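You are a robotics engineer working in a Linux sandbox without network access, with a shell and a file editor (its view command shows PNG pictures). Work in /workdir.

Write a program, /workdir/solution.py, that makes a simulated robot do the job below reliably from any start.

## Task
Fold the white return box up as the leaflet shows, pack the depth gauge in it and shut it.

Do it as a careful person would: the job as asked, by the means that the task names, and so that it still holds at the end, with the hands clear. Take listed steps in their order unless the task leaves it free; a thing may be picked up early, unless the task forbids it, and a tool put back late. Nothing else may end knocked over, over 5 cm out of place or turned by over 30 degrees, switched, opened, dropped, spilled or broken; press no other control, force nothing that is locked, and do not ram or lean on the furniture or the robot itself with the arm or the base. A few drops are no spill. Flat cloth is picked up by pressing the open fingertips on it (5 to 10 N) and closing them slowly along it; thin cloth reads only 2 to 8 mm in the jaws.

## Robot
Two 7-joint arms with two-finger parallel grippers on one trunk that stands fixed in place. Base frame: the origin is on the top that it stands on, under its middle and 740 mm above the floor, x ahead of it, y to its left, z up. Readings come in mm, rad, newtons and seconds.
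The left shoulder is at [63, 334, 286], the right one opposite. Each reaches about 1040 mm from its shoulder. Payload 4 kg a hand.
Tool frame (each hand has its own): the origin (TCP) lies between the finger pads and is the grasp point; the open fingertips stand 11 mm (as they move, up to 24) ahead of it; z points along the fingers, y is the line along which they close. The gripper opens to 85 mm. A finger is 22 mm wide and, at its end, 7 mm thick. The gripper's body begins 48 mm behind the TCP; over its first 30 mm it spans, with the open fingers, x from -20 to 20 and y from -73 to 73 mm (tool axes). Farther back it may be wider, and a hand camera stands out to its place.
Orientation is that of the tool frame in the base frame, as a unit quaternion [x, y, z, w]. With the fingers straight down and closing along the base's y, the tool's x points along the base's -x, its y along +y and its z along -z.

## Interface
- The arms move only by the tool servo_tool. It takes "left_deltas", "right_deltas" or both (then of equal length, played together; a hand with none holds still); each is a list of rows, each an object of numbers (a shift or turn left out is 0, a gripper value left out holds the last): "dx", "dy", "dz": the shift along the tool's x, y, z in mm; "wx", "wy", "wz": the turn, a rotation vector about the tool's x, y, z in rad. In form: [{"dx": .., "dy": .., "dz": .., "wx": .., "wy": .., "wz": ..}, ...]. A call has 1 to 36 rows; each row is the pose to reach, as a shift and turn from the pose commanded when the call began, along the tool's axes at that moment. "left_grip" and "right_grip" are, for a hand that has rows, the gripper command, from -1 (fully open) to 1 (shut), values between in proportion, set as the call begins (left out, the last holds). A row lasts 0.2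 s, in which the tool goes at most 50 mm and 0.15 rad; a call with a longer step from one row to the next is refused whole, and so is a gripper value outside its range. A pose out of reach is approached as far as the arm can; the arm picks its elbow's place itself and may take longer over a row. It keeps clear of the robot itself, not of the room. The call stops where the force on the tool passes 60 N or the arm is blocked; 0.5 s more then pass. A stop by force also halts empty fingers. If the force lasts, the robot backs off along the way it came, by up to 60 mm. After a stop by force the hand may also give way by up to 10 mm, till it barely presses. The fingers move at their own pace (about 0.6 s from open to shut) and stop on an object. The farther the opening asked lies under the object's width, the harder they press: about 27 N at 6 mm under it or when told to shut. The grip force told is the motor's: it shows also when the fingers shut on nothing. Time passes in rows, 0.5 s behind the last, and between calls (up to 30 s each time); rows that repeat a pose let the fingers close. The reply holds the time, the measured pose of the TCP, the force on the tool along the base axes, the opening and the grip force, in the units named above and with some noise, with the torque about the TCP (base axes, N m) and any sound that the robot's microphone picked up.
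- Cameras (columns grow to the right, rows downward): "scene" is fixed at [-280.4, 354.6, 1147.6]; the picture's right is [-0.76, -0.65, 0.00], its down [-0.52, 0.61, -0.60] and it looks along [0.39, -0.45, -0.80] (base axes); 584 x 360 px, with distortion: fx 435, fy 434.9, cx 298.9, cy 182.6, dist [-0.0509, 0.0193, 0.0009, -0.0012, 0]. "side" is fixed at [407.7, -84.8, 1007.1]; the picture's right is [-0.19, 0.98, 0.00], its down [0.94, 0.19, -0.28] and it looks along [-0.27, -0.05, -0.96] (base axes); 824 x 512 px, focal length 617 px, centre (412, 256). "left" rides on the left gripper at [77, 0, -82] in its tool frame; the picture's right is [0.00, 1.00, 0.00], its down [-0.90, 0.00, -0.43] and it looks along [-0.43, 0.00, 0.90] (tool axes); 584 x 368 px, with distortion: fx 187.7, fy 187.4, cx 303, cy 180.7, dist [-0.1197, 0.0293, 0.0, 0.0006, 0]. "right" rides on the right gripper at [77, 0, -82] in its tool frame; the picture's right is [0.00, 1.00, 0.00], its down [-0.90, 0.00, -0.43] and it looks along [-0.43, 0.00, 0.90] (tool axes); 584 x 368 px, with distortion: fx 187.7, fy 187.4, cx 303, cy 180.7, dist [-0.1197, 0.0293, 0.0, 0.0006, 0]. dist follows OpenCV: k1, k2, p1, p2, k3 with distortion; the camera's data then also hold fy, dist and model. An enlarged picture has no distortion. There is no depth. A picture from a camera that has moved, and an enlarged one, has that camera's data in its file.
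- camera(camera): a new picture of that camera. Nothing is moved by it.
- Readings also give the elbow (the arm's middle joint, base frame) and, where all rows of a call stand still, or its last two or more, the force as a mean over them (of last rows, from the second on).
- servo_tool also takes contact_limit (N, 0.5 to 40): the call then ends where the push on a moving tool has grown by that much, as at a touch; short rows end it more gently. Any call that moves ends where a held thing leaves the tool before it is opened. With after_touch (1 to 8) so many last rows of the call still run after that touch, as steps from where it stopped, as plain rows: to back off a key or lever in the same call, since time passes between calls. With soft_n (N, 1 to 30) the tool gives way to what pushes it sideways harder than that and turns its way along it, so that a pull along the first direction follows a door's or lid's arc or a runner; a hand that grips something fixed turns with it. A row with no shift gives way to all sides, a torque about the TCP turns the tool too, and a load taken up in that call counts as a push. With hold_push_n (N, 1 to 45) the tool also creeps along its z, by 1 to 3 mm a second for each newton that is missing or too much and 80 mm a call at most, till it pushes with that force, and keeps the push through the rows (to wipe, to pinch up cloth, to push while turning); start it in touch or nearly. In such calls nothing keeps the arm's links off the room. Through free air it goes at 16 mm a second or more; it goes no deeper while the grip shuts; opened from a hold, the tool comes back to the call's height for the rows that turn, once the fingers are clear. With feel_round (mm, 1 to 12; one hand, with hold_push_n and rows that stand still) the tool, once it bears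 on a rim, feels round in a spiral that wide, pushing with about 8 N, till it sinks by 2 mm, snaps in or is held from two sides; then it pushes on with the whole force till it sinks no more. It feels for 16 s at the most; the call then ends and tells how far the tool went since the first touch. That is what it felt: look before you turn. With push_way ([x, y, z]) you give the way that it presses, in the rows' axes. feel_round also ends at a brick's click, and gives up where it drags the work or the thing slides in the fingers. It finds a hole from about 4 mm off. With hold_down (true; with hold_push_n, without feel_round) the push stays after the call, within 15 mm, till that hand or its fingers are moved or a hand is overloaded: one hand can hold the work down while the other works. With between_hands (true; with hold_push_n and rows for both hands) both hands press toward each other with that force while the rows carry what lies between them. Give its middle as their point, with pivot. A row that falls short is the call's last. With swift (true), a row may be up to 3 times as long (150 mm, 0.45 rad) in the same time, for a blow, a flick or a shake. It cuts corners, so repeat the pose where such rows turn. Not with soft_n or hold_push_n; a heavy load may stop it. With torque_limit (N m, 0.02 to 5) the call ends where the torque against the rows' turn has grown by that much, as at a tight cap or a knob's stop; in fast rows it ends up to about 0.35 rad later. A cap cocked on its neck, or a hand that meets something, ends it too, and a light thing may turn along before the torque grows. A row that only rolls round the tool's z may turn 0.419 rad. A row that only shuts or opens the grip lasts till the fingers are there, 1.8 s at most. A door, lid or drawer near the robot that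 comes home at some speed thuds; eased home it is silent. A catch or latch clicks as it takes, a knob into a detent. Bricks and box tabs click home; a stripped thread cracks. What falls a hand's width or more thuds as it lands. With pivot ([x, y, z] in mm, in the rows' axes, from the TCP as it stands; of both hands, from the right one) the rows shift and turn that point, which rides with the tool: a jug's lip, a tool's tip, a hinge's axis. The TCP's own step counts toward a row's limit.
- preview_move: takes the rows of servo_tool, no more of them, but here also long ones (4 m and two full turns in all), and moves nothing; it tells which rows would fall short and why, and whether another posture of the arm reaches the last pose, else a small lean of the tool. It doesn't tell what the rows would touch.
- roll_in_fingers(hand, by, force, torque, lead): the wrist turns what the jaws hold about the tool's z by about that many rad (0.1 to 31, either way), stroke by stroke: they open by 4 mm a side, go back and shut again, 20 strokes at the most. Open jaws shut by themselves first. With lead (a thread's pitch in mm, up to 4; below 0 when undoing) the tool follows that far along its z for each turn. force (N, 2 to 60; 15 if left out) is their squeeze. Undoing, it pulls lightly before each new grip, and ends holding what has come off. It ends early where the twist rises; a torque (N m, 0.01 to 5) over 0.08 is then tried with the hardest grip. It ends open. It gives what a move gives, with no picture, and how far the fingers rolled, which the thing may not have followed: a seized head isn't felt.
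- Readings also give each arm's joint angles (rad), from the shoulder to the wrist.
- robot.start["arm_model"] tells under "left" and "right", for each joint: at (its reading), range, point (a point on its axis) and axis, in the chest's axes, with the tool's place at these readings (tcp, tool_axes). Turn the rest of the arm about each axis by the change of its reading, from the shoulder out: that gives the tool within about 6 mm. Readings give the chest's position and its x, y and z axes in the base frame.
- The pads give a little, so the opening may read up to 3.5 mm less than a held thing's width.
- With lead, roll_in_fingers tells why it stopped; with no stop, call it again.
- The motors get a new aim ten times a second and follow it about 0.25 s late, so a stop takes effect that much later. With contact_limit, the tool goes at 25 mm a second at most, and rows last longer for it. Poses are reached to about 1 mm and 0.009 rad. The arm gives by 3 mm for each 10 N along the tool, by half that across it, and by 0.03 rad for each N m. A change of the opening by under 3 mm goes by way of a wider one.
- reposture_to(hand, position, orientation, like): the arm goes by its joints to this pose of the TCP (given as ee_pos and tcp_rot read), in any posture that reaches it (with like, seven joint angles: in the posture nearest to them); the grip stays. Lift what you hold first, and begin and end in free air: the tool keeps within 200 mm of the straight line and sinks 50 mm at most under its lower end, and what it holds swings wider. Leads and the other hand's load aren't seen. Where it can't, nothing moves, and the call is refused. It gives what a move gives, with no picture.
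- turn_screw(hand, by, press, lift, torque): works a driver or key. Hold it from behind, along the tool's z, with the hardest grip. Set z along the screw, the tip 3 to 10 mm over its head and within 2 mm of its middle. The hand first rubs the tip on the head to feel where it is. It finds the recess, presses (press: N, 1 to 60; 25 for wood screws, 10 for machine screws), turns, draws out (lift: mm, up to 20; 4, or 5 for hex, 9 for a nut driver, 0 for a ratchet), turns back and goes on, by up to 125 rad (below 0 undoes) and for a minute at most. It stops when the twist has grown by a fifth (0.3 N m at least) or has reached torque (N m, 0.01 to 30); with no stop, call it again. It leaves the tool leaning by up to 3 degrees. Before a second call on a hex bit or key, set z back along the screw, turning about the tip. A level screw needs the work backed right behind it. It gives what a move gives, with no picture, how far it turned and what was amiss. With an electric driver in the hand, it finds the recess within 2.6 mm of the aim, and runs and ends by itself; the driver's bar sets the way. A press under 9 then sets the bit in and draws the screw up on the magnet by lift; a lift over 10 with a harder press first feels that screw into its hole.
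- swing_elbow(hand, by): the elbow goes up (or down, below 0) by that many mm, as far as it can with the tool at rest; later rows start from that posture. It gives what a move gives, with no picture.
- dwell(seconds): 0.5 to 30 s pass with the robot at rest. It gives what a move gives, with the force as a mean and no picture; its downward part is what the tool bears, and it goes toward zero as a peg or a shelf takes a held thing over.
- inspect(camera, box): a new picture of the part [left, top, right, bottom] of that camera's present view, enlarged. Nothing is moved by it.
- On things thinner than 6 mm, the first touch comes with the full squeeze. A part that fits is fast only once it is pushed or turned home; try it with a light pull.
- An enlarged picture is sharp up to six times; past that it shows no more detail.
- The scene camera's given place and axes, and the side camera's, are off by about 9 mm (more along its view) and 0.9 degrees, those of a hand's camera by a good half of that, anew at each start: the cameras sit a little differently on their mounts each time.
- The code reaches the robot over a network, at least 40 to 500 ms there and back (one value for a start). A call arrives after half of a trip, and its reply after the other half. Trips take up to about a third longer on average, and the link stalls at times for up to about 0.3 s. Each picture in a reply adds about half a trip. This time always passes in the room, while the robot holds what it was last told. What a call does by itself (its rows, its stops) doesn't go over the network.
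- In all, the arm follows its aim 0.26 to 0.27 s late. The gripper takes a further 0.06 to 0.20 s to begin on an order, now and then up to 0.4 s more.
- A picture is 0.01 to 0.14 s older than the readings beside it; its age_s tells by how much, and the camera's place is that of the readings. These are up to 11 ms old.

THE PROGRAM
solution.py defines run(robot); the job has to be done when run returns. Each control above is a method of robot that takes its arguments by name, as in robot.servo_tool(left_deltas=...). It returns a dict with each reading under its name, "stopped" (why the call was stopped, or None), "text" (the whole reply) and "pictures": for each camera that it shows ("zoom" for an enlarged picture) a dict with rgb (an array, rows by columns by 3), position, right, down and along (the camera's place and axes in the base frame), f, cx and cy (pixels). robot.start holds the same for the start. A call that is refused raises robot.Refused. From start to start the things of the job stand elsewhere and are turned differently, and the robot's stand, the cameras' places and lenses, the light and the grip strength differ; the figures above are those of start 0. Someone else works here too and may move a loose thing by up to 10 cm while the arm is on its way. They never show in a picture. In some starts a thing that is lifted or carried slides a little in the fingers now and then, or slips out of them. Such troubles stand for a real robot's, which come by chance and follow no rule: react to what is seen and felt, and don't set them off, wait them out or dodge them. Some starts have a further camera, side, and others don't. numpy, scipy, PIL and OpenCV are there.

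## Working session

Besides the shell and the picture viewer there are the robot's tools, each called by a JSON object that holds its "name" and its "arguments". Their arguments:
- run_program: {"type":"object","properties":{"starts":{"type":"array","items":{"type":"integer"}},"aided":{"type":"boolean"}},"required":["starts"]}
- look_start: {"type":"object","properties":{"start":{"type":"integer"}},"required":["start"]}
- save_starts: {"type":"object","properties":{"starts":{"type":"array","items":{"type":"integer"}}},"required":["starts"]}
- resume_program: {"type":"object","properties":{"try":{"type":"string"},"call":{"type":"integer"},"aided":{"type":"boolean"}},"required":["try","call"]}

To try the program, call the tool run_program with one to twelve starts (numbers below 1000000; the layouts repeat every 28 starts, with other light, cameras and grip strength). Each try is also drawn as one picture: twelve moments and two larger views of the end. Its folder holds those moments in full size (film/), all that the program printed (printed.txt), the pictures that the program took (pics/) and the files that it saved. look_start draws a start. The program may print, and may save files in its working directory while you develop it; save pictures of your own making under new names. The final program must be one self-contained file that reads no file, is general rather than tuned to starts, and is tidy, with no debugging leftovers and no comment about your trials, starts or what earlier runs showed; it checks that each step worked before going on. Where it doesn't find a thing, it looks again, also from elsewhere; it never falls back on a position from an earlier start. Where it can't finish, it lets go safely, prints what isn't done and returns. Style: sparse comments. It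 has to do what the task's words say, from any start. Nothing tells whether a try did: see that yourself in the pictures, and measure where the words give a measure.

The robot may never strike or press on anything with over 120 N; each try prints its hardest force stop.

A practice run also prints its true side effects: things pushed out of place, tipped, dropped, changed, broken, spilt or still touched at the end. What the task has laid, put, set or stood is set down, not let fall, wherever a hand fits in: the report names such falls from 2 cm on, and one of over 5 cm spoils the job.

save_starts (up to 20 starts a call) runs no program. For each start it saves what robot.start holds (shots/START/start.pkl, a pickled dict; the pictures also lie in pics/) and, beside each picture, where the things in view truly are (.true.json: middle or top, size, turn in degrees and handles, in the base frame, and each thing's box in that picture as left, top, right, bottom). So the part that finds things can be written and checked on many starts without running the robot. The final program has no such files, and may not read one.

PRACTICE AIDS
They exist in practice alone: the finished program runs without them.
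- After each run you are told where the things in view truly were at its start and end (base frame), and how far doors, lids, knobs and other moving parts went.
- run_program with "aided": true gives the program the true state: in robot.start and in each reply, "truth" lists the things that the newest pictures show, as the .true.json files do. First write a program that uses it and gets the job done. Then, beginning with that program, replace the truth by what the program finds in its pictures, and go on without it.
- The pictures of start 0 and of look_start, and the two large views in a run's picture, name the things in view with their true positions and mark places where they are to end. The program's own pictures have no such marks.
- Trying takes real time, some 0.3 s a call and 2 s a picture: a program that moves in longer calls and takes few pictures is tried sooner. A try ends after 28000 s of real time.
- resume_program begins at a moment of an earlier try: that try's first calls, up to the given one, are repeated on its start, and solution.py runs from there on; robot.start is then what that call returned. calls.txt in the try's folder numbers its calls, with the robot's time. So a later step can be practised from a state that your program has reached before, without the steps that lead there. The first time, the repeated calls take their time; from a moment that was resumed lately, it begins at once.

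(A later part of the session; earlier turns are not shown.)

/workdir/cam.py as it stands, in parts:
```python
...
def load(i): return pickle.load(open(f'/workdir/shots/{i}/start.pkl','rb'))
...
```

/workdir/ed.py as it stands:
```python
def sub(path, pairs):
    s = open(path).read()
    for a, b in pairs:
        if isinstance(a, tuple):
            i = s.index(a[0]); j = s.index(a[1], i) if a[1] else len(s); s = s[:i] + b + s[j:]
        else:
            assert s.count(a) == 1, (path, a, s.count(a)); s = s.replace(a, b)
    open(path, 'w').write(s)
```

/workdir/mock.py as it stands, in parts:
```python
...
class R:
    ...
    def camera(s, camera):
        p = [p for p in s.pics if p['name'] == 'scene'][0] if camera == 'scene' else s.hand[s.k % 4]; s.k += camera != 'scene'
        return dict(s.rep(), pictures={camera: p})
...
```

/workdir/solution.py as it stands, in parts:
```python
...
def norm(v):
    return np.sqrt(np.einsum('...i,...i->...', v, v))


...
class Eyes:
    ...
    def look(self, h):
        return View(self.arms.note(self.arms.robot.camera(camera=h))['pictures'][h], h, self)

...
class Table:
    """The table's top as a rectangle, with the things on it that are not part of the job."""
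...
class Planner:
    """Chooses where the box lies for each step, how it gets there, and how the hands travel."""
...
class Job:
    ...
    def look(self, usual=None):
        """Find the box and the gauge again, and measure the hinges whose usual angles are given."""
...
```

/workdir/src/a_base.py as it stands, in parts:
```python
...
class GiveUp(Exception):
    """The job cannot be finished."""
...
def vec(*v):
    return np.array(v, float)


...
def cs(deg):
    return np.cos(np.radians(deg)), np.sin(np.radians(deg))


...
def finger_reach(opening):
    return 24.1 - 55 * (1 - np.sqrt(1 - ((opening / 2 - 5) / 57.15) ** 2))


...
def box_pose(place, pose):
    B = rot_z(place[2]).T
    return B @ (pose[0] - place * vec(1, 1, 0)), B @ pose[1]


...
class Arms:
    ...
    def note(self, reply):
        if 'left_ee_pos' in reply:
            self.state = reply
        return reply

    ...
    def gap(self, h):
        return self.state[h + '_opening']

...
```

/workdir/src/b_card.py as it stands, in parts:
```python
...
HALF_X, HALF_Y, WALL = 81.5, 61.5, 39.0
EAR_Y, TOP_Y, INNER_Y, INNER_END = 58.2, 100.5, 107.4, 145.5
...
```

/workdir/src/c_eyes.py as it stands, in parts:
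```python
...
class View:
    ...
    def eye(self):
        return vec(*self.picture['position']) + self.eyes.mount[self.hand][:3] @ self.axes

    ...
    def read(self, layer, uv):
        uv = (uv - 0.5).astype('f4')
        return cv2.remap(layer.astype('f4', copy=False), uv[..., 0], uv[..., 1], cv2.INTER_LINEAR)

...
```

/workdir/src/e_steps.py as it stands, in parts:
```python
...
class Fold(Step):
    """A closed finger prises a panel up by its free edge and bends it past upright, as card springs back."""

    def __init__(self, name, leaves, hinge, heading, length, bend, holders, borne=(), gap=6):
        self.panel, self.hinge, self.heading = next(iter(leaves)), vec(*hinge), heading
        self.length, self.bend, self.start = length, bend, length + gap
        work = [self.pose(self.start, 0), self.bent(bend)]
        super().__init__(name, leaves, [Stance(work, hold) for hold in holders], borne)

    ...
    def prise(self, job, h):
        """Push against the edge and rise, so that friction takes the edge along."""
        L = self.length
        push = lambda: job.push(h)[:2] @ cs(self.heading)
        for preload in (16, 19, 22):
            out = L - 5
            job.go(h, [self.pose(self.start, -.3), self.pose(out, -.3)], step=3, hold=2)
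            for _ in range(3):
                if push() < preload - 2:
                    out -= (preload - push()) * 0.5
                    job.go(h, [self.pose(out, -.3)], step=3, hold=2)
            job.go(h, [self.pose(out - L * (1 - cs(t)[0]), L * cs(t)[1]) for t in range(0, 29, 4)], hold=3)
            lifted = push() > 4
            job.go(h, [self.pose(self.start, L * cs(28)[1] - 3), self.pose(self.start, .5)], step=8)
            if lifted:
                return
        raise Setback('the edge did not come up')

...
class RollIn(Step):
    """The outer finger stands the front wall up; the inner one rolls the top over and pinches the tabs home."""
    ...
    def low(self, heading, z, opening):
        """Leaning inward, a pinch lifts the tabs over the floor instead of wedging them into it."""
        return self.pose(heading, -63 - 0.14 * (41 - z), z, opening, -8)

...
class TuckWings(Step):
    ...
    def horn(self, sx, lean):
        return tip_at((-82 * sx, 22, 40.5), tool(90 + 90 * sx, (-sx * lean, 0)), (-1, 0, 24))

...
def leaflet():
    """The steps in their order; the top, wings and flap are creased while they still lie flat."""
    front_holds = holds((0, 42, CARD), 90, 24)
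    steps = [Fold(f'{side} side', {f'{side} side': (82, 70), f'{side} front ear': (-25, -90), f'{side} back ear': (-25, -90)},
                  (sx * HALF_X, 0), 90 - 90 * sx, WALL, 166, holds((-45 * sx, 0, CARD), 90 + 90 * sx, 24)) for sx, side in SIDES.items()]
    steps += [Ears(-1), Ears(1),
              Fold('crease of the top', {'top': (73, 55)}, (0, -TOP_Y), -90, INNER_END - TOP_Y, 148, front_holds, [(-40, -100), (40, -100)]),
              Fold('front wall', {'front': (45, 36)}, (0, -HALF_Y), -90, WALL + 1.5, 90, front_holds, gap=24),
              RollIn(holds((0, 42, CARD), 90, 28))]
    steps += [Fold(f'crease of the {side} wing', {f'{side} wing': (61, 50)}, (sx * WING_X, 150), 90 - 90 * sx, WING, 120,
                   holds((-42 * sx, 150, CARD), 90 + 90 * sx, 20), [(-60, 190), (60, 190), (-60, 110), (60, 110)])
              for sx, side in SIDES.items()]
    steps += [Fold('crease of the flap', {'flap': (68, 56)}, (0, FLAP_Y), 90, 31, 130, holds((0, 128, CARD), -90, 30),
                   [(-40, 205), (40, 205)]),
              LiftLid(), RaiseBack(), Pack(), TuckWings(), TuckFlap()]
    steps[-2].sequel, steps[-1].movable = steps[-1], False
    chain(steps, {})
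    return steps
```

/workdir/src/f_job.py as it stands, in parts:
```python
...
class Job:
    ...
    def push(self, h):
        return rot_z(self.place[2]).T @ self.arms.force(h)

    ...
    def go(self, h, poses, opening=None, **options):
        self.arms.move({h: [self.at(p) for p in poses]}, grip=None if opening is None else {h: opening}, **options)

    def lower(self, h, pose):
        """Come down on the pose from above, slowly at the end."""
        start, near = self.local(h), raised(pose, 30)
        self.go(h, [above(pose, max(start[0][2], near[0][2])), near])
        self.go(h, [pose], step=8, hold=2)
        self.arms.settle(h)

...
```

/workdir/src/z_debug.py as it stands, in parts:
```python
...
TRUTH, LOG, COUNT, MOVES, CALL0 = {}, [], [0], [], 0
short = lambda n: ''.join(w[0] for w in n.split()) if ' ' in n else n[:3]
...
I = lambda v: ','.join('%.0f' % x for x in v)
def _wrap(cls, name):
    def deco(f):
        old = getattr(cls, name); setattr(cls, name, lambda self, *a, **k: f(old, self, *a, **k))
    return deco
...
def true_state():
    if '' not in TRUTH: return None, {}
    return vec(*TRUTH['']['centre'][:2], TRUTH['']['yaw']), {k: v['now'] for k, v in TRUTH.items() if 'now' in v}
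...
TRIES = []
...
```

```bash
cd /workdir; cat mkres.py; python3 - <<'E'
import pickle
for r in ('20','0','27','16','2'):
    print(r, [(k, pickle.load(open(f'runs/062_start{r}/state_{k:02d}.pkl','rb'))['call']) for k in (4,5,6)])
E
cat runs/062_start2/probe.txt runs/062_start24/probe.txt runs/062_start16/probe.txt | cut -c1-170; sed -n '1,3p;170,178p' runs/062_start20/calls.txt | cut -c1-200
```

```text
"""python3 mkres.py RUN STEP [extra.py] [CHEAT]: solution.py that goes on from the start of that step; prints the call to resume from."""
import sys, pickle, zlib, base64, glob, os, numpy as np
sys.path.insert(0, '/workdir'); import cam
run, k = sys.argv[1], int(sys.argv[2]); extra = sys.argv[3] if len(sys.argv) > 3 and sys.argv[3] != '-' else None
st = pickle.load(open(f'runs/{run}/state_{k:02d}.pkl', 'rb'))
n = int(run.split('start')[1].split('_')[0]) % 28
if 'start' not in st: s0 = cam.load(n); st['start'] = {key: s0[key] for key in ('arm_model', 'chest position')}
calls = [l.split() for l in open(f'runs/{run}/calls.txt') if l[0].isdigit()]
call = st.get('call') or int([c for c in calls if c[-1] == 'camera'][st['views'][-1][0] - 1][0])
if 'gauge_place' not in st: g = st['gauge']; st['gauge_place'] = np.array([*g['centre'][:2], g['yaw']])
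st['table'] = {a: b.astype('f2') if getattr(b, 'size', 0) > 1000 else b for a, b in st['table'].items()}
def plain(x):
    if isinstance(x, np.ndarray): return ('nd', x.tolist())
    if isinstance(x, dict): return {a: plain(b) for a, b in x.items()}
    if isinstance(x, np.generic): return x.item()
    return x
keep = {a: plain(st[a]) for a in ('start', 'table', 'place', 'folds', 'mount', 'certainty', 'brown', 'gauge_place', 'gaps')}
src = ''.join(open(f).read() for f in sorted(glob.glob('src/[a-f]_*.py')) + ['src/z_debug.py'])
src += f'''
CHEAT = {sys.argv[4] if len(sys.argv) > 4 else False}
import zlib, base64
def _un(x):
    if isinstance(x, tuple) and x[0] == 'nd': return np.array(x[1])
    return {{a: _un(b) for a, b in x.items()}} if isinstance(x, dict) else x
ST = _un(pickle.loads(zlib.decompress(base64.b64decode({base64.b64encode(zlib.compress(pickle.dumps(keep)))!r}))))
FIRST, LAST, CALL0 = {k}, 15, {call}
def _survey(self):
    e = self.eyes; e.mount, e.certainty, e.brown = ST['mount'], ST['certainty'], ST['brown']
    t = Table.__new__(Table); t.__dict__.update(ST['table']); self.planner = Planner(self.arms, self.card, t)
    self.place, self.folds, self.gauge, self.calibrated, self.packed = ST['place'], ST['folds'], ST['gauge_place'], True, FIRST > 12
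    self.arms.opening = {{h: 0 if g < 3 else g for h, g in ST['gaps'].items()}}
    self.look()
Job.survey = _survey
_do = Job.do
def _do2(self, steps):
    if FIRST <= 15 - len(steps) < LAST: _do(self, steps)
Job.do = _do2
_run2 = run
def run(robot):
    robot.start.update({{a: b for a, b in ST['start'].items() if a not in robot.start}})
    _run2(robot)
'''
if extra: src += open(extra).read()
open('solution.py', 'w').write(src); print('resume', run, 'call', call)
20 [(4, 164), (5, 202), (6, 221)]
0 [(4, 161), (5, 215), (6, 299)]
27 [(4, 159), (5, 214), (6, 233)]
16 [(4, 179), (5, 226), (6, 247)]
2 [(4, 180), (5, 206), (6, 229)]
wings 14 p116 l 41,73,130 F 1,1,-1 r -84,22,39 F -2,1,8 | -1,-0 -1 bac 77 lid 20 fla 68 lw 63 rw 61 ls 88 rs 88
wings 14 p117 l 59,49,115 F -0,1,0 r -85,22,39 F -2,0,8 | -1,-0 -1 bac 87 lid 23 fla 68 lw 63 rw 61 ls 88 rs 88
wings 14 p118 l 54,54,115 F 0,1,1 r -89,21,38 F -2,-0,6 | 2,-4 -3 bac 86 lid 23 fla 68 lw 71 rw 61 ls 88 rs 88
wings 14 p119 l 62,34,104 F -0,1,0 r -89,21,38 F -1,-0,6 | 3,-5 -4 bac 90 lid 24 fla 68 lw 74 rw 61 ls 88 rs 88
wings 14 p120 l 37,32,105 F 3,0,1 r -91,21,38 F -2,-1,6 | 3,-5 -4 bac 90 lid 25 fla 68 lw 75 rw 90 ls 88 rs 88
wings 14 p121 l 38,18,92 F 2,1,2 r -90,22,38 F -2,-1,6 | 2,-6 -4 bac 91 lid 38 fla 68 lw 82 rw 92 ls 88 rs 88
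wings 14 p122 l 37,8,77 F 2,-1,3 r -90,22,38 F -2,-0,7 | 2,-6 -4 bac 91 lid 51 fla 68 lw 89 rw 92 ls 88 rs 88
wings 14 p123 l 44,14,82 F 0,1,4 r -90,22,38 F -1,-1,6 | 2,-6 -4 bac 91 lid 58 fla 68 lw 88 rw 85 ls 88 rs 88
wings 14 p124 l 42,15,81 F 1,0,2 r -129,20,61 F -0,-1,-0 | 4,-6 -5 bac 91 lid 58 fla 68 lw 86 rw 85 ls 88 rs 88
wings 14 p125 l 41,28,98 F -1,-0,-0 r -129,20,61 F 1,0,-0 | 4,-6 -5 bac 89 lid 52 fla 68 lw 84 rw 84 ls 88 rs 88
flap  15 p130 l 1,-0,71 F -0,1,3 r -1,-73,194 F -0,0,0 | 0,-1 0 bac 91 lid 65 fla 68 lw 86 rw 86 ls 88 rs 88
flap  15 p133 l 1,-1,71 F -1,2,2 r -0,-56,61 F 0,-3,0 | -0,1 -1 bac 90 lid 65 fla 106 lw 86 rw 86 ls 88 rs 88
flap  15 p134 l 1,-5,61 F -0,1,3 r 2,-107,72 F -0,0,0 | -0,1 -1 bac 91 lid 76 fla 97 lw 86 rw 86 ls 88 rs 88
flap  15 p135 l 1,-6,56 F 0,1,3 r 2,-106,72 F -0,-0,-0 | -0,1 -1 bac 91 lid 80 fla 96 lw 86 rw 86 ls 88 rs 88
flap  15 p136 l 2,-6,44 F -0,1,6 r 2,-105,72 F -0,0,0 | -0,0 -1 bac 91 lid 93 fla 88 lw 87 rw 87 ls 89 rs 89
flap  15 p137 l 2,-5,58 F 0,-0,-0 r 2,-105,72 F 0,-1,1 | -0,0 -1 bac 91 lid 93 fla 88 lw 87 rw 87 ls 89 rs 89
wings 15 p116 l 38,73,131 F 1,1,-1 r -85,22,39 F -2,1,9 | 1,0 -1 bac 76 lid 20 fla 67 lw 60 rw 59 ls 88 rs 88
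wings 15 p117 l 56,50,116 F -0,0,0 r -86,23,39 F -2,-0,9 | 1,-1 -1 bac 87 lid 23 fla 67 lw 60 rw 59 ls 88 rs 88
wings 15 p118 l 52,54,115 F 1,2,1 r -89,21,38 F -2,-1,7 | 3,-3 -3 bac 86 lid 23 fla 67 lw 69 rw 59 ls 89 rs 88
wings 15 p119 l 57,40,104 F 1,0,1 r -91,21,37 F -1,-0,6 | 4,-9 -6 bac 87 lid 24 fla 67 lw 67 rw 59 ls 88 rs 88
wings 15 p120 l 34,36,106 F 4,0,2 r -92,21,37 F -3,-1,6 | 4,-9 -6 bac 88 lid 26 fla 67 lw 70 rw 97 ls 88 rs 88
wings 15 p121 l 36,21,93 F 5,0,3 r -91,21,37 F -2,-1,6 | 3,-8 -6 bac 91 lid 36 fla 67 lw 76 rw 98 ls 89 rs 88
wings 15 p122 l 36,12,78 F 4,-1,3 r -91,21,37 F -3,-1,6 | 3,-8 -6 bac 91 lid 50 fla 67 lw 84 rw 96 ls 89 rs 88
wings 15 p123 l 38,19,83 F 0,1,3 r -92,21,37 F -1,0,5 | 5,-10 -7 bac 91 lid 56 fla 67 lw 86 rw 85 ls 88 rs 88
wings 15 p124 l 39,19,83 F 1,1,1 r -131,17,60 F 1,-1,0 | 5,-10 -7 bac 91 lid 56 fla 67 lw 85 rw 85 ls 88 rs 88
wings 15 p125 l 37,33,100 F 1,1,0 r -131,17,60 F -0,-1,0 | 5,-10 -7 bac 90 lid 52 fla 67 lw 85 rw 84 ls 88 rs 88
flap  16 p130 l -0,1,72 F 0,0,3 r -1,-73,195 F 0,0,0 | 1,-2 0 bac 91 lid 64 fla 67 lw 86 rw 86 ls 88 rs 88
flap  16 p133 l -0,0,71 F -0,1,1 r 1,-56,60 F -0,-2,1 | -0,1 0 bac 90 lid 65 fla 106 lw 86 rw 86 ls 88 rs 88
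flap  16 p134 l 1,-6,61 F -1,2,3 r 1,-106,73 F 0,0,0 | -0,0 0 bac 91 lid 76 fla 97 lw 86 rw 86 ls 88 rs 88
flap  16 p135 l 1,-6,57 F 0,-0,4 r 1,-106,73 F 0,-0,-0 | -0,0 0 bac 90 lid 80 fla 96 lw 86 rw 86 ls 88 rs 88
flap  16 p136 l 1,-8,46 F 0,1,6 r 1,-106,73 F -0,-0,0 | -0,0 0 bac 91 lid 91 fla 90 lw 87 rw 87 ls 89 rs 89
flap  16 p137 l 1,-7,58 F -0,-1,-0 r 1,-106,72 F -1,0,0 | -0,0 0 bac 91 lid 91 fla 90 lw 87 rw 87 ls 89 rs 89
wings 19 p193 l -86,24,38 F -1,-0,9 r 39,70,132 F 0,0,0 | 0,1 -0 bac 78 lid 20 fla 69 lw 54 rw 59 ls 90 rs 89
wings 19 p194 l -87,23,37 F -2,0,9 r 55,48,116 F -0,1,0 | 1,1 -1 bac 88 lid 23 fla 69 lw 54 rw 59 ls 90 rs 89
wings 19 p195 l -90,23,38 F -3,-2,10 r 53,52,116 F 1,1,1 | 2,-2 -2 bac 88 lid 22 fla 69 lw 68 rw 59 ls 90 rs 89
wings 19 p196 l -91,23,37 F -1,-2,10 r 59,30,105 F -1,2,-0 | 4,-2 -3 bac 91 lid 25 fla 69 lw 71 rw 59 ls 90 rs 89
wings 19 p197 l -92,23,37 F -3,-1,9 r 35,27,106 F 4,-0,2 | 4,-2 -3 bac 91 lid 27 fla 69 lw 74 rw 94 ls 90 rs 89
wings 19 p198 l -91,22,37 F -2,-1,9 r 36,15,93 F 4,1,2 | 3,-4 -4 bac 91 lid 39 fla 69 lw 80 rw 95 ls 90 rs 89
wings 19 p199 l -91,23,37 F -3,-1,9 r 36,6,79 F 4,0,2 | 2,-4 -4 bac 91 lid 51 fla 69 lw 86 rw 96 ls 90 rs 89
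wings 19 p200 l -90,23,37 F -3,-0,9 r 42,11,84 F 0,1,2 | 2,-4 -4 bac 91 lid 58 fla 69 lw 87 rw 86 ls 89 rs 89
wings 19 p201 l -131,16,60 F -0,-0,-1 r 38,14,82 F 0,1,2 | 6,-6 -5 bac 91 lid 58 fla 69 lw 86 rw 86 ls 89 rs 89
wings 19 p202 l -130,18,60 F -0,-0,0 r 37,29,101 F 0,-0,0 | 5,-7 -5 bac 90 lid 57 fla 69 lw 86 rw 86 ls 89 rs 89
flap  20 p207 l 1,-71,194 F 0,0,-0 r 0,2,71 F 1,1,2 | -1,-2 0 bac 91 lid 64 fla 69 lw 87 rw 86 ls 89 rs 89
flap  20 p210 l 1,-54,61 F -1,-3,1 r -0,2,71 F -1,1,0 | -1,-0 0 bac 90 lid 65 fla 108 lw 86 rw 86 ls 89 rs 89
flap  20 p211 l 0,-104,73 F 0,-0,0 r -0,-3,61 F -1,1,3 | -1,-1 0 bac 91 lid 76 fla 97 lw 87 rw 87 ls 89 rs 89
flap  20 p212 l 0,-104,73 F -0,-0,0 r 0,-4,56 F -0,1,4 | -1,-1 0 bac 91 lid 80 fla 96 lw 87 rw 87 ls 89 rs 89
flap  20 p213 l 0,-104,73 F 0,-0,-0 r 0,-6,44 F -0,0,4 | -1,-1 0 bac 91 lid 92 fla 88 lw 87 rw 87 ls 89 rs 89
flap  20 p214 l 0,-104,73 F 0,-1,0 r 1,-4,57 F 1,-1,0 | -1,-1 0 bac 91 lid 92 fla 88 lw 87 rw 87 ls 89 rs 89
1 1.0 s servo_tool
2 2.0 s servo_tool
3 9.2 s reposture_to
170 431.6 s servo_tool
171 433.7 s servo_tool
172 435.7 s servo_tool
173 437.1 s servo_tool
174 437.4 s camera
175 437.9 s camera
176 440.4 s servo_tool
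177 442.4 s servo_tool
178 445.0 s servo_tool
```

```bash
cd /workdir; cat > x_base.py <<'E'
SHOW = ('front', 'top', 'inner', 'left front ear', 'right front ear')
@_wrap(Job, 'go')
def _(old, self, h, *a, **k):
    try: old(self, h, *a, **k)
    finally:
        if traceback.extract_stack()[-3].name in ('act', 'tuck', 'prise', 'touch'):
            self.arms.note(self.robot.camera(camera='scene')); COUNT[0] += 1
            tp, tf = true_state(); p, R = box_pose(tp, self.arms.pose(h)); o = self.arms.gap(h); tip = p + R[:, 2] * finger_reach(o); y = R[:, 1] * np.sign(R[1, 1]) * o / 2
            print(' p%d' % COUNT[0], I((tip - y)[1:]), I((tip + y)[1:]), 'o%.0f F' % o, I(self.push(h)), '|', I(box_pose(self.place, (tp * vec(1, 1, 0), np.eye(3)))[0][:2]), *['%s %.0f' % (short(n), tf[n]) for n in SHOW])
@_wrap(Job, 'prepare')
def _(old, self, steps):
    if TRIES.count(steps[0].name) >= MAXTRY: raise GiveUp('enough')
    return old(self, steps)
MAXTRY = 1
E
cat > x_roll.py <<'E'
exec(open('/workdir/x_base.py').read()) if 0 else None
E
cat x_base.py > x_roll.py; cat >> x_roll.py <<'E'
LAST = 7
def act(self, job, h, way):
    pose = lambda *where: self.pose(way, *where)
    job.lower(h, pose(-100, 25, 85, 30))
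    job.go(h, [pose(-85, 28, 85, 30), pose(-63, 36, 85, 30), pose(-62, 36, 85, 42)], step=6, hold=2)
    for opening in (70, 56, 42, 27):
        job.go(h, [pose(-62, 36, opening, 42)], opening, hold=1)
    job.go(h, [pose(-63, 35, 27, 15)], step=3, turn=.06, hold=2)
    job.go(h, [pose(-63, 24, 27, 10)], step=3, turn=.06, hold=2)
    job.go(h, [pose(-63, 14, 27, 10)], step=3, turn=.06, hold=2)
    job.go(h, [pose(-63, 8, 27, 10)], step=3, turn=.06, hold=2)
    job.go(h, [pose(-63, 6, 21, 10)], 21, hold=3)
    job.go(h, [self.low(way, 10, 21)], step=3, turn=.06, hold=2)
    job.arms.heard = ''
    job.go(h, [self.low(way, 11, 18)], 0, hold=6)
    self.shut = job.arms.gap(h) < 15
    job.go(h, [pose(-74, 14, 60, -4)], 60, hold=3)
    job.go(h, [pose(-74, 50, 60, 0), pose(-100, 80, 60, 10)], step=12)
RollIn.act = act
E
python3 mkres.py 062_start20 6 x_roll.py
```

```text
resume 062_start20 call 221
```

{"name": "resume_program", "arguments": {"try": "062_start20", "call": 221, "aided": true}}

```text
start 20: the program ran to its end; ended at 610 s after 44 calls; force stops 0; side effects: none; picture: runs/063_start20/film.png
truly, at the start (base frame, mm): white return box middle [494.0, 324.0, 2.0], turned 138.0 degrees; depth gauge middle [735.0, 380.0, 10.0], turned 127.0 degrees; white return box inside top [492.0, 323.0, 3.0], turned 138.0 degrees; leaflet middle [299.0, 518.0, 133.0], turned 27.0 degrees; white return box right front ear middle [474.0, 453.0, 2.0], turned to -0.0 degrees (shut 90.0, open 0.0); white return box lid flap middle [340.0, 154.0, 2.0], turned to 0.0 degrees (shut 90.0, open 0.0); white return box left lid wing middle [455.0, 144.0, 2.0], turned to 0.0 degrees (shut 90.0, open 0.0); white return box right side middle [418.0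, 392.0, 2.0], turned to 0.0 degrees (shut 90.0, open 0.0); white return box lid middle [388.0, 207.0, 2.0], turned to -0.0 degrees (shut 90.0, open 0.0); white return box wall top middle [563.0, 401.0, 2.0], turned to -0.0 degrees (shut 90.0, open 0.0); white return box right back ear middle [365.0, 332.0, 2.0], turned to 0.0 degrees (shut 90.0, open 0.0); white return box front wall middle [548.0, 384.0, 2.0], turned to -0.0 degrees (shut 90.0, open 0.0); white return box inner wall middle [578.0, 418.0, 2.0], turned to 0.0 degrees (shut 90.0, open 0.0); white return box left back ear middle [515.0, 197.0, 2.0], turned to 0.0 degrees (shut 90.0, open 0.0); white return box back wall middle [439.0, 264.0, 2.0], turned to -0.0 degrees (shut 90.0, open 0.0); white return box right lid wing middle [319.0, 266.0, 2.0], turned to 0.0 degrees (shut 90.0, open 0.0)
truly, at the end (base frame, mm): white return box middle [337.0, 26.0, 2.0], turned -1.0 degrees; depth gauge middle [599.0, 701.0, 10.0], turned 180.0 degrees; white return box inside top [337.0, 28.0, 3.0], turned -1.0 degrees; white return box right back ear middle [401.0, 87.0, 25.0], turned to 81.4 degrees (shut 90.0, open 0.0); white return box left back ear middle [274.0, 88.0, 24.0], turned to 83.6 degrees (shut 90.0, open 0.0); white return box back wall middle [337.0, 108.0, 2.0], turned to 0.2 degrees (shut 90.0, open 0.0); white return box right side middle [422.0, 25.0, 21.0], turned to 78.5 degrees (shut 90.0, open 0.0); white return box left side middle [252.0, 27.0, 21.0], turned to 79.8 degrees (shut 90.0, open 0.0); white return box right front ear middle [398.0, -36.0, 25.0], turned to 82.4 degrees (shut 90.0, open 0.0); white return box left front ear middle [275.0, -35.0, 25.0], turned to 80.4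 degrees (shut 90.0, open 0.0); white return box lid middle [338.0, 184.0, 2.0], turned to -0.2 degrees (shut 90.0, open 0.0); white return box front wall middle [336.0, -55.0, 2.0], turned to 0.0 degrees (shut 90.0, open 0.0); white return box right lid wing middle [429.0, 185.0, 2.0], turned to 0.0 degrees (shut 90.0, open 0.0); white return box left lid wing middle [247.0, 187.0, 2.0], turned to 0.0 degrees (shut 90.0, open 0.0); white return box wall top middle [336.0, -78.0, 2.0], turned to 0.8 degrees (shut 90.0, open 0.0); white return box lid flap middle [339.0, 255.0, 2.0], turned to -0.0 degrees (shut 90.0, open 0.0)
truly, parts that move: white return box right front ear turns from 90 (shut) to 0 (open) degrees: -0 at the start, -42.2 to 152 on the way, 82.4 at the end; white return box lid flap turns from 90 (shut) to 0 (open) degrees: 0 at the start, 0 to 0 on the way, -0 at the end; white return box left lid wing turns from 90 (shut) to 0 (open) degrees: 0 at the start, 0 to 0 on the way, 0 at the end; white return box right side turns from 90 (shut) to 0 (open) degrees: 0 at the start, 0 to 150.7 on the way, 78.5 at the end; white return box lid turns from 90 (shut) to 0 (open) degrees: -0 at the start, -0.2 to 0.1 on the way, -0.2 at the end; white return box wall top turns from 90 (shut) to 0 (open) degrees: -0 at the start, -1.6 to 8.5 on the way, 0.8 at the end; white return box right back ear turns from 90 (shut) to 0 (open) degrees: 0 at the start, -42.2 to 149.9 on the way, 81.4 at the end; white return box front wall turns from 90 (shut) to 0 (open) degrees: -0 at the start, -0.1 to 6.3 on the way, 0 at the end
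  L0   inn 0/14 top 59/1 fro 43/0 
6 INNER WALL t550 336,26,-0 r6 r28
  L1   inn 0/14 top 59/1 fro 43/0 
  L2n   inn 0/14 top 59/1 fro 43/0 
 p7 -61,35 2,92 o85 F 0,-0,0 | -1,-0 fro 0 top 1 inn 14 lfe 80 rfe 82
 p8 -61,35 -9,82 o70 F -1,0,-0 | -1,-0 fro 0 top 1 inn 14 lfe 80 rfe 82
 p9 -61,36 -19,73 o56 F 0,0,-1 | -1,-0 fro 0 top 1 inn 14 lfe 80 rfe 82
 p10 -61,36 -30,64 o42 F 0,-0,1 | -1,-0 fro 0 top 1 inn 14 lfe 80 rfe 82
 p11 -61,35 -41,54 o27 F -0,-0,-0 | -1,-1 fro 0 top 1 inn 14 lfe 80 rfe 82
 p12 -61,34 -35,41 o27 F -0,-0,-0 | -1,-1 fro 0 top 1 inn 14 lfe 80 rfe 82
 p13 -61,23 -34,28 o27 F 0,-0,-0 | -1,-1 fro 0 top 1 inn 14 lfe 80 rfe 82
 p14 -61,14 -35,19 o27 F -0,0,-0 | -1,-1 fro 0 top 1 inn 14 lfe 80 rfe 82
 p15 -61,8 -34,12 o27 F 0,0,-0 | -1,-1 fro 0 top 1 inn 14 lfe 80 rfe 82
 p16 -61,5 -40,9 o21 F 0,-0,0 | -1,-1 fro 0 top 1 inn 14 lfe 80 rfe 82
 p17 -66,10 -45,7 o21 F -0,0,0 | -1,-1 fro -0 top 1 inn 14 lfe 80 rfe 82
 p18 -56,9 -56,9 o0 F 0,-0,-0 | -1,-1 fro -0 top 1 inn 14 lfe 80 rfe 82
 p19 -72,14 -13,9 o60 F -0,0,0 | -1,-1 fro -0 top 1 inn 14 lfe 80 rfe 82
 p20 -98,80 -39,90 o60 F 0,0,0 | -1,-1 fro -0 top 1 inn 14 lfe 80 rfe 82
  L3   inn 0/14 top 76/1 fro 37/0 
Stopped: enough. Not done: inner wall, crease of the left wing, crease of the right wing, crease of the flap, lid off the table, back wall, depth gauge, wings, flap and lid.
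real 124 cpu 17 elbows 1 [0. 0. 0.]
```

```bash
cd /workdir; python3 - <<'E'
from ed import sub
sub('src/e_steps.py', [
("borne=(), gap=6):", "borne=(), gap=6, lift=28):"),
("self.length, self.bend, self.start = length, bend, length + gap", "self.length, self.bend, self.start, self.lift = length, bend, length + gap, lift"),
("for t in range(0, 29, 4)], hold=3)", "for t in range(0, self.lift + 1, 4)], hold=3)"),
("L * cs(28)[1] - 3)", "L * cs(self.lift)[1] - 3)"),
("Fold('crease of the top', {'top': (73, 55)}, (0, -TOP_Y), -90, INNER_END - TOP_Y, 148, front_holds, [(-40, -100), (40, -100)]),",
 "Fold('crease of the inner wall', {'inner': (73, 55)}, (0, -INNER_Y), -90, INNER_END - INNER_Y, 145, front_holds,\n                   [(-40, -100), (40, -100)], lift=44),"),
("-90, WALL + 1.5, 90, front_holds, gap=24)", "-90, INNER_Y - HALF_Y + 1.5, 90, front_holds, gap=24)"),
("(-82 * sx, 22, 40.5)", "(-79 * sx, 22, 42.5)"),
])
E
grep -n "horn" src/e_steps.py | head -3; python3 mkres.py 062_start20 4 x_roll.py
```

```text
234:                           self.block(sx, 88, 70, -3, 88)], [self.horn(sx, 38), self.horn(sx, 19)], sx) for sx in SIDES]
237:    def horn(self, sx, lean):
254:        sunk = job.sunk(g, self.horn(sx, 38))
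resume 062_start20 call 164
```

```bash
cd /workdir; python3 - <<'E'
from ed import sub
sub('src/e_steps.py', [("(-79 * sx, 22, 42.5)", "(-82 * sx, 22, 40.5)"), ("(-sx * lean, 0)), (-1, 0, 24))", "(-sx * lean, 0)), (3, 0, 24))")])
E
python3 mkres.py 062_start20 4 x_roll.py
```

```text
resume 062_start20 call 164
```

{"name": "resume_program", "arguments": {"try": "062_start20", "call": 164, "aided": true}}

```text
start 20: the program ran to its end; ended at 583 s after 103 calls; force stops 0; side effects: none; picture: runs/064_start20/film.png
truly, at the start (base frame, mm): white return box middle [494.0, 324.0, 2.0], turned 138.0 degrees; depth gauge middle [735.0, 380.0, 10.0], turned 127.0 degrees; white return box inside top [492.0, 323.0, 3.0], turned 138.0 degrees; leaflet middle [299.0, 518.0, 133.0], turned 27.0 degrees; white return box right front ear middle [474.0, 453.0, 2.0], turned to -0.0 degrees (shut 90.0, open 0.0); white return box lid flap middle [340.0, 154.0, 2.0], turned to 0.0 degrees (shut 90.0, open 0.0); white return box left lid wing middle [455.0, 144.0, 2.0], turned to 0.0 degrees (shut 90.0, open 0.0); white return box right side middle [418.0, 392.0, 2.0], turned to 0.0 degrees (shut 90.0, open 0.0); white return box lid middle [388.0, 207.0, 2.0], turned to -0.0 degrees (shut 90.0, open 0.0); white return box wall top middle [563.0, 401.0, 2.0], turned to -0.0 degrees (shut 90.0, open 0.0); white return box right back ear middle [365.0, 332.0, 2.0], turned to 0.0 degrees (shut 90.0, open 0.0); white return box front wall middle [548.0, 384.0, 2.0], turned to -0.0 degrees (shut 90.0, open 0.0); white return box inner wall middle [578.0, 418.0, 2.0], turned to 0.0 degrees (shut 90.0, open 0.0); white return box left back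 ear middle [515.0, 197.0, 2.0], turned to 0.0 degrees (shut 90.0, open 0.0); white return box back wall middle [439.0, 264.0, 2.0], turned to -0.0 degrees (shut 90.0, open 0.0); white return box right lid wing middle [319.0, 266.0, 2.0], turned to 0.0 degrees (shut 90.0, open 0.0)
truly, at the end (base frame, mm): white return box middle [336.0, 29.0, 2.0], turned 0.0 degrees; depth gauge middle [599.0, 701.0, 10.0], turned 180.0 degrees; white return box inside top [336.0, 30.0, 3.0], turned 0.0 degrees; white return box right back ear middle [400.0, 90.0, 24.0], turned to 81.4 degrees (shut 90.0, open 0.0); white return box left back ear middle [275.0, 90.0, 24.0], turned to 83.5 degrees (shut 90.0, open 0.0); white return box inner wall middle [336.0, -36.0, 45.0], turned to 48.2 degrees (shut 90.0, open 0.0); white return box back wall middle [337.0, 110.0, 2.0], turned to 0.5 degrees (shut 90.0, open 0.0); white return box right side middle [421.0, 28.0, 21.0], turned to 80.8 degrees (shut 90.0, open 0.0); white return box left side middle [252.0, 29.0, 21.0], turned to 82.2 degrees (shut 90.0, open 0.0); white return box wall top middle [336.0, -55.0, 36.0], turned to 60.0 degrees (shut 90.0, open 0.0); white return box right front ear middle [397.0, -33.0, 25.0], turned to 82.8 degrees (shut 90.0, open 0.0); white return box left front ear middle [275.0, -33.0, 24.0], turned to 81.1 degrees (shut 90.0, open 0.0); white return box front wall middle [336.0, -45.0, 17.0], turned to 52.8 degrees (shut 90.0, open 0.0); white return box lid middle [337.0, 186.0, 2.0], turned to -0.7 degrees (shut 90.0, open 0.0); white return box right lid wing middle [429.0, 188.0, 2.0], turned to 0.0 degrees (shut 90.0, open 0.0); white return box left lid wing middle [246.0, 189.0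, 2.0], turned to 0.0 degrees (shut 90.0, open 0.0)
truly, parts that move: white return box right front ear turns from 90 (shut) to 0 (open) degrees: -0 at the start, -42.2 to 152 on the way, 82.8 at the end; white return box lid flap turns from 90 (shut) to 0 (open) degrees: 0 at the start, 0 to 0 on the way, -0 at the end; white return box left lid wing turns from 90 (shut) to 0 (open) degrees: 0 at the start, 0 to 0 on the way, 0 at the end; white return box right side turns from 90 (shut) to 0 (open) degrees: 0 at the start, 0 to 150.7 on the way, 80.8 at the end; white return box lid turns from 90 (shut) to 0 (open) degrees: -0 at the start, -0.8 to 0.1 on the way, -0.7 at the end; white return box wall top turns from 90 (shut) to 0 (open) degrees: -0 at the start, -0 to 115.6 on the way, 60 at the end; white return box right back ear turns from 90 (shut) to 0 (open) degrees: 0 at the start, -42.2 to 149.9 on the way, 81.4 at the end; white return box front wall turns from 90 (shut) to 0 (open) degrees: -0 at the start, -0.2 to 92.2 on the way, 52.8 at the end
 80 rfe 82
 p10 -146,27 -146,27 o0 F -1,-15,7 | -0,3 fro -0 top 20 inn 22 lfe 80 rfe 82
 p11 -166,1 -166,1 o0 F -0,0,-1 | -0,3 fro 0 top 6 inn 8 lfe 80 rfe 82
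 p12 -97,21 -97,21 o0 F -1,-2,4 | -0,3 fro -0 top 116 inn 21 lfe 81 rfe 82
 p13 -166,19 -166,19 o0 F 0,-0,-1 | 1,3 fro 1 top 62 inn 11 lfe 80 rfe 82
  L3   top 0/62 inn 70/11 
5 FRONT WALL t462 337,26,-1 r3 r29
  L4   top 0/62 inn 70/11 
  L5n   top 0/62 inn 70/11 
 p20 -114,0 -114,0 o0 F -0,-3,3 | -0,-0 fro 1 top 81 inn 12 lfe 80 rfe 82
 p21 -114,0 -114,0 o0 F 0,-11,3 | -0,-0 fro 1 top 87 inn 11 lfe 80 rfe 82
 p22 -113,0 -113,0 o0 F 1,-16,6 | -0,-0 fro 1 top 88 inn 11 lfe 80 rfe 82
 p23 -106,21 -106,21 o0 F -0,-10,2 | -0,1 fro 33 top 74 inn 11 lfe 80 rfe 82
 p24 -144,1 -144,1 o0 F -0,0,-1 | -0,1 fro 14 top 63 inn 11 lfe 80 rfe 82
 p25 -74,39 -74,39 o0 F 1,-4,-0 | -0,1 fro 90 top 55 inn 10 lfe 100 rfe 102
 p26 -144,24 -144,24 o0 F 0,1,0 | 1,1 fro 48 top 55 inn 10 lfe 80 rfe 83
  L6   fro 51/48 top 0/55 inn 70/10 
6 INNER WALL t516 337,27,-1 r6 r28
  L7  [0.9 2.3 0.6] top 0/55 inn 70/10 
  L8n  [1.9 2.4 0.7] top 0/55 inn 70/10 
 p33 -62,37 2,94 o85 F -0,-3,-1 | -2,-2 fro 89 top 52 inn 10 lfe 98 rfe 98
 p34 -61,36 -9,84 o71 F -0,-3,-1 | -2,-2 fro 90 top 51 inn 10 lfe 99 rfe 99
 p35 -61,36 -19,75 o56 F 0,-3,-2 | -2,-2 fro 91 top 51 inn 10 lfe 100 rfe 100
 p36 -61,37 -29,66 o43 F -0,-3,-2 | -2,-2 fro 91 top 51 inn 10 lfe 100 rfe 100
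 p37 -61,37 -41,56 o28 F -1,-4,-2 | -2,-2 fro 91 top 51 inn 10 lfe 100 rfe 100
 p38 -61,40 -34,48 o28 F -1,-3,10 | -2,-2 fro 92 top 56 inn 26 lfe 102 rfe 102
 p39 -63,35 -33,41 o30 F -4,-7,25 | -2,-2 fro 92 top 50 inn 53 lfe 100 rfe 100
   stop row 5 (right hand): the held thing left the tool -1,1,3 -0,-2,2 do act
 p40 -64,15 -36,20 o28 F -0,-2,5 | -2,-0 fro 87 top 89 inn 49 lfe 89 rfe 89
 p41 -64,9 -36,14 o28 F -1,-1,5 | -2,-0 fro 88 top 90 inn 55 lfe 89 rfe 89
 p42 -64,8 -43,12 o21 F -0,-3,7 | -2,-0 fro 88 top 94 inn 64 lfe 90 rfe 90
 p43 -66,14 -42,11 o24 F 0,2,6 | -2,-1 fro 89 top 90 inn 69 lfe 90 rfe 90
 p44 -65,14 -47,12 o18 F 0,-0,6 | -2,-1 fro 91 top 73 inn 94 lfe 92 rfe 92
 p45 -73,15 -14,10 o60 F -0,-1,-1 | -2,-1 fro 76 top 62 inn 50 lfe 87 rfe 87
 p46 -99,81 -40,91 o60 F -1,0,-0 | -2,-1 fro 53 top 60 inn 48 lfe 81 rfe 83
  L9   fro 61/53 top -5/60 inn 84/48 
Stopped: enough. Not done: inner wall, crease of the left wing, crease of the right wing, crease of the flap, lid off the table, back wall, depth gauge, wings, flap and lid.
real 291 cpu 23 elbows 1 [0. 0. 0.]
```

```bash
cd /workdir; cat > mkres.py <<'E'
"""python3 mkres.py RUN:STEP[,RUN:STEP...] [extra.py|-] [CHEAT]: solution.py that goes on from the start of that step; prints the calls to resume from."""
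import sys, pickle, zlib, base64, glob, os, numpy as np
sys.path.insert(0, '/workdir'); import cam
extra = sys.argv[2] if len(sys.argv) > 2 and sys.argv[2] != '-' else None
def plain(x):
    if isinstance(x, np.ndarray): return ('nd', x.tolist())
    if isinstance(x, dict): return {a: plain(b) for a, b in x.items()}
    if isinstance(x, np.generic): return x.item()
    return x
keep = []
for item in sys.argv[1].split(','):
    run, k = item.split(':'); k = int(k)
    st = pickle.load(open(f'runs/{run}/state_{k:02d}.pkl', 'rb'))
    st['table'] = {a: b.astype('f2') if getattr(b, 'size', 0) > 1000 else b for a, b in st['table'].items()}
    st['at'] = np.r_[st['poses']['left'][0], st['poses']['right'][0]]; st['k'] = k
    keep.append({a: plain(st[a]) for a in ('start', 'table', 'place', 'folds', 'mount', 'certainty', 'brown', 'gauge_place', 'gaps', 'at', 'k', 'call')})
    print('resume', run, 'call', st['call'])
src = ''.join(open(f).read() for f in sorted(glob.glob('src/[a-f]_*.py')) + ['src/z_debug.py'])
src += f'''
CHEAT = {sys.argv[3] if len(sys.argv) > 3 else False}
import zlib, base64
def _un(x):
    if isinstance(x, tuple) and x[0] == 'nd': return np.array(x[1])
    return {{a: _un(b) for a, b in x.items()}} if isinstance(x, dict) else x
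STS = [_un(s) for s in pickle.loads(zlib.decompress(base64.b64decode({base64.b64encode(zlib.compress(pickle.dumps(keep)))!r})))]
LAST = 15
def _survey(self):
    e = self.eyes; e.mount, e.certainty, e.brown = ST['mount'], ST['certainty'], ST['brown']
    t = Table.__new__(Table); t.__dict__.update(ST['table']); self.planner = Planner(self.arms, self.card, t)
    self.place, self.folds, self.gauge, self.calibrated, self.packed = ST['place'], ST['folds'], ST['gauge_place'], True, FIRST > 12
    self.arms.opening = {{h: 0 if g < 3 else g for h, g in ST['gaps'].items()}}
    self.arms.note(self.robot.camera(camera='scene')); COUNT[0] += 1; self.look()
    if TRUTH: self.place, self.folds = true_state()[0], {{**self.folds, **true_state()[1]}}
Job.survey = _survey
_do = Job.do
def _do2(self, steps):
    if FIRST <= 15 - len(steps) < LAST: _do(self, steps)
Job.do = _do2
_run2 = run
def run(robot):
    global ST, FIRST, CALL0
    ST = min(STS, key=lambda s: norm(s['at'] - np.r_[robot.start['left_ee_pos'], robot.start['right_ee_pos']])); FIRST, CALL0 = ST['k'], ST['call']
    robot.start.update({{a: b for a, b in ST['start'].items() if a not in robot.start}})
    _run2(robot)
'''
if extra: src += ''.join(open(f).read() for f in extra.split(','))
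open('solution.py', 'w').write(src)
E
sed -i "s/^SHOW = .*/SHOW = ('front', 'top', 'inner', 'left front ear', 'right front ear', 'left side', 'right side')/" x_base.py
cat > x_roll.py <<'E'
LAST = 7
def act(self, job, h, way):
    pose = lambda *where: self.pose(way, *where)
    job.lower(h, pose(-100, 22, 85, 30))
    job.go(h, [pose(-85, 26, 85, 30), pose(-65, 35, 85, 30), pose(-65, 35, 85, 44)], step=6, hold=2)
    for opening in (70, 56, 42, 28):
        job.go(h, [pose(-65, 35, opening, 44)], opening, hold=1)
    job.go(h, [pose(-66, 33, 28, 15)], step=3, turn=.06, hold=2)
    job.go(h, [pose(-66, 30, 28, 0)], step=3, turn=.06, hold=2)
    job.go(h, [pose(-66, 20, 28, 0)], step=3, turn=.06, hold=2)
    job.go(h, [pose(-65, 12, 28, 0)], step=3, turn=.06, hold=2)
    job.go(h, [pose(-69, 10, 28, -8)], step=3, turn=.06, hold=2)
    job.arms.heard = ''
    job.go(h, [pose(-69, 11, 18, -8)], 0, hold=6)
    job.go(h, [pose(-65, 11, 14, 0)], turn=.04, hold=3)
    self.shut = job.arms.gap(h) < 15
    job.go(h, [pose(-74, 14, 60, -4)], 60, hold=3)
    job.go(h, [pose(-74, 50, 60, 0), pose(-100, 80, 60, 10)], step=12)
RollIn.act = act
E
python3 mkres.py 064_start20:6,062_start27:6,062_start16:6 x_base.py,x_roll.py True
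```

```text
resume 064_start20 call 224
resume 062_start27 call 233
resume 062_start16 call 247
```

{"name": "resume_program", "arguments": {"try": "064_start20", "call": 224, "aided": true}}

```text
start 20: the program ran to its end; ended at 579 s after 45 calls; force stops 0; side effects: none; picture: runs/065_start20/film.png
truly, at the start (base frame, mm): white return box middle [494.0, 324.0, 2.0], turned 138.0 degrees; depth gauge middle [735.0, 380.0, 10.0], turned 127.0 degrees; white return box inside top [492.0, 323.0, 3.0], turned 138.0 degrees; leaflet middle [299.0, 518.0, 133.0], turned 27.0 degrees; white return box right front ear middle [474.0, 453.0, 2.0], turned to -0.0 degrees (shut 90.0, open 0.0); white return box lid flap middle [340.0, 154.0, 2.0], turned to 0.0 degrees (shut 90.0, open 0.0); white return box left lid wing middle [455.0, 144.0, 2.0], turned to 0.0 degrees (shut 90.0, open 0.0); white return box right side middle [418.0, 392.0, 2.0], turned to 0.0 degrees (shut 90.0, open 0.0); white return box lid middle [388.0, 207.0, 2.0], turned to -0.0 degrees (shut 90.0, open 0.0); white return box wall top middle [563.0, 401.0, 2.0], turned to -0.0 degrees (shut 90.0, open 0.0); white return box right back ear middle [365.0, 332.0, 2.0], turned to 0.0 degrees (shut 90.0, open 0.0); white return box front wall middle [548.0, 384.0, 2.0], turned to -0.0 degrees (shut 90.0, open 0.0); white return box inner wall middle [578.0, 418.0, 2.0], turned to 0.0 degrees (shut 90.0, open 0.0); white return box left back ear middle [515.0, 197.0, 2.0], turned to 0.0 degrees (shut 90.0, open 0.0); white return box back wall middle [439.0, 264.0, 2.0], turned to -0.0 degrees (shut 90.0, open 0.0); white return box right lid wing middle [319.0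, 266.0, 2.0], turned to 0.0 degrees (shut 90.0, open 0.0)
truly, at the end (base frame, mm): white return box middle [336.0, 30.0, 2.0], turned -1.0 degrees; depth gauge middle [599.0, 701.0, 10.0], turned 180.0 degrees; white return box inside top [336.0, 31.0, 3.0], turned -1.0 degrees; white return box left back ear middle [275.0, 91.0, 24.0], turned to 83.6 degrees (shut 90.0, open 0.0); white return box right back ear middle [400.0, 90.0, 24.0], turned to 81.4 degrees (shut 90.0, open 0.0); white return box inner wall middle [336.0, -40.0, 48.0], turned to 70.1 degrees (shut 90.0, open 0.0); white return box back wall middle [337.0, 111.0, 2.0], turned to 0.4 degrees (shut 90.0, open 0.0); white return box left side middle [252.0, 31.0, 21.0], turned to 82.2 degrees (shut 90.0, open 0.0); white return box right side middle [421.0, 29.0, 21.0], turned to 80.6 degrees (shut 90.0, open 0.0); white return box wall top middle [335.0, -56.0, 36.0], turned to 30.3 degrees (shut 90.0, open 0.0); white return box right front ear middle [397.0, -32.0, 25.0], turned to 82.8 degrees (shut 90.0, open 0.0); white return box left front ear middle [275.0, -32.0, 24.0], turned to 80.9 degrees (shut 90.0, open 0.0); white return box lid middle [338.0, 187.0, 2.0], turned to -0.5 degrees (shut 90.0, open 0.0); white return box front wall middle [335.0, -44.0, 17.0], turned to 52.3 degrees (shut 90.0, open 0.0); white return box left lid wing middle [247.0, 190.0, 2.0], turned to 0.0 degrees (shut 90.0, open 0.0); white return box right lid wing middle [430.0, 188.0, 2.0], turned to 0.0 degrees (shut 90.0, open 0.0)
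truly, parts that move: white return box right front ear turns from 90 (shut) to 0 (open) degrees: -0 at the start, -0 to 92 on the way, 82.8 at the end; white return box lid flap turns from 90 (shut) to 0 (open) degrees: 0 at the start, 0 to 0 on the way, -0 at the end; white return box left lid wing turns from 90 (shut) to 0 (open) degrees: 0 at the start, 0 to 0 on the way, 0 at the end; white return box right side turns from 90 (shut) to 0 (open) degrees: 0 at the start, 0 to 87 on the way, 80.6 at the end; white return box lid turns from 90 (shut) to 0 (open) degrees: -0 at the start, -0.8 to -0 on the way, -0.5 at the end; white return box wall top turns from 90 (shut) to 0 (open) degrees: -0 at the start, -0 to 58.8 on the way, 30.3 at the end; white return box right back ear turns from 90 (shut) to 0 (open) degrees: 0 at the start, 0 to 81.5 on the way, 81.4 at the end; white return box front wall turns from 90 (shut) to 0 (open) degrees: -0 at the start, -0.2 to 90.9 on the way, 52.3 at the end
6 INNER WALL t517 337,29,-1 r6 r28
 p8 -66,36 -4,94 o85 F -1,-3,-2 | -1,-1 fro 84 top 13 inn 65 lfe 88 rfe 88 ls 77 rs 77
 p9 -66,36 -14,85 o71 F 1,-2,0 | -1,-1 fro 84 top 13 inn 65 lfe 88 rfe 88 ls 77 rs 77
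 p10 -65,36 -24,75 o56 F -1,-2,1 | -1,-1 fro 86 top 13 inn 65 lfe 88 rfe 88 ls 77 rs 77
 p11 -65,37 -34,66 o42 F -0,-3,1 | -1,-1 fro 86 top 13 inn 65 lfe 88 rfe 88 ls 77 rs 77
 p12 -65,36 -44,56 o28 F -1,-2,0 | -1,-1 fro 87 top 13 inn 65 lfe 89 rfe 89 ls 77 rs 77
 p13 -65,34 -38,41 o28 F -0,-2,3 | -1,-1 fro 87 top 18 inn 90 lfe 89 rfe 89 ls 77 rs 77
 p14 -64,35 -35,35 o28 F -2,-0,10 | -1,-1 fro 89 top 19 inn 100 lfe 90 rfe 90 ls 79 rs 79
 p15 -64,29 -34,29 o30 F -5,-1,19 | -1,-1 fro 91 top 24 inn 106 lfe 92 rfe 92 ls 81 rs 81
 p16 -65,23 -32,23 o32 F -6,-1,23 | -1,-1 fro 91 top 30 inn 111 lfe 92 rfe 92 ls 83 rs 83
 p17 -67,20 -35,16 o33 F -6,1,21 | -1,-1 fro 91 top 41 inn 115 lfe 91 rfe 91 ls 85 rs 85
 p18 -66,14 -54,12 o12 F -1,-2,9 | -1,-1 fro 91 top 57 inn 122 lfe 90 rfe 90 ls 87 rs 87
 p19 -63,12 -54,12 o9 F 1,-3,3 | -1,-1 fro 91 top 59 inn 120 lfe 90 rfe 90 ls 87 rs 87
 p20 -74,15 -14,10 o60 F -1,-1,-0 | -1,-1 fro 76 top 30 inn 70 lfe 87 rfe 86 ls 83 rs 81
 p21 -99,81 -40,91 o60 F -0,1,-0 | -1,-1 fro 52 top 30 inn 70 lfe 81 rfe 83 ls 82 rs 81
  L3   inn 64/70 top 37/30 fro 53/52 
Stopped: enough. Not done: inner wall, crease of the left wing, crease of the right wing, crease of the flap, lid off the table, back wall, depth gauge, wings, flap and lid.
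real 113 cpu 9 elbows 1 [0. 0. 0.]
```

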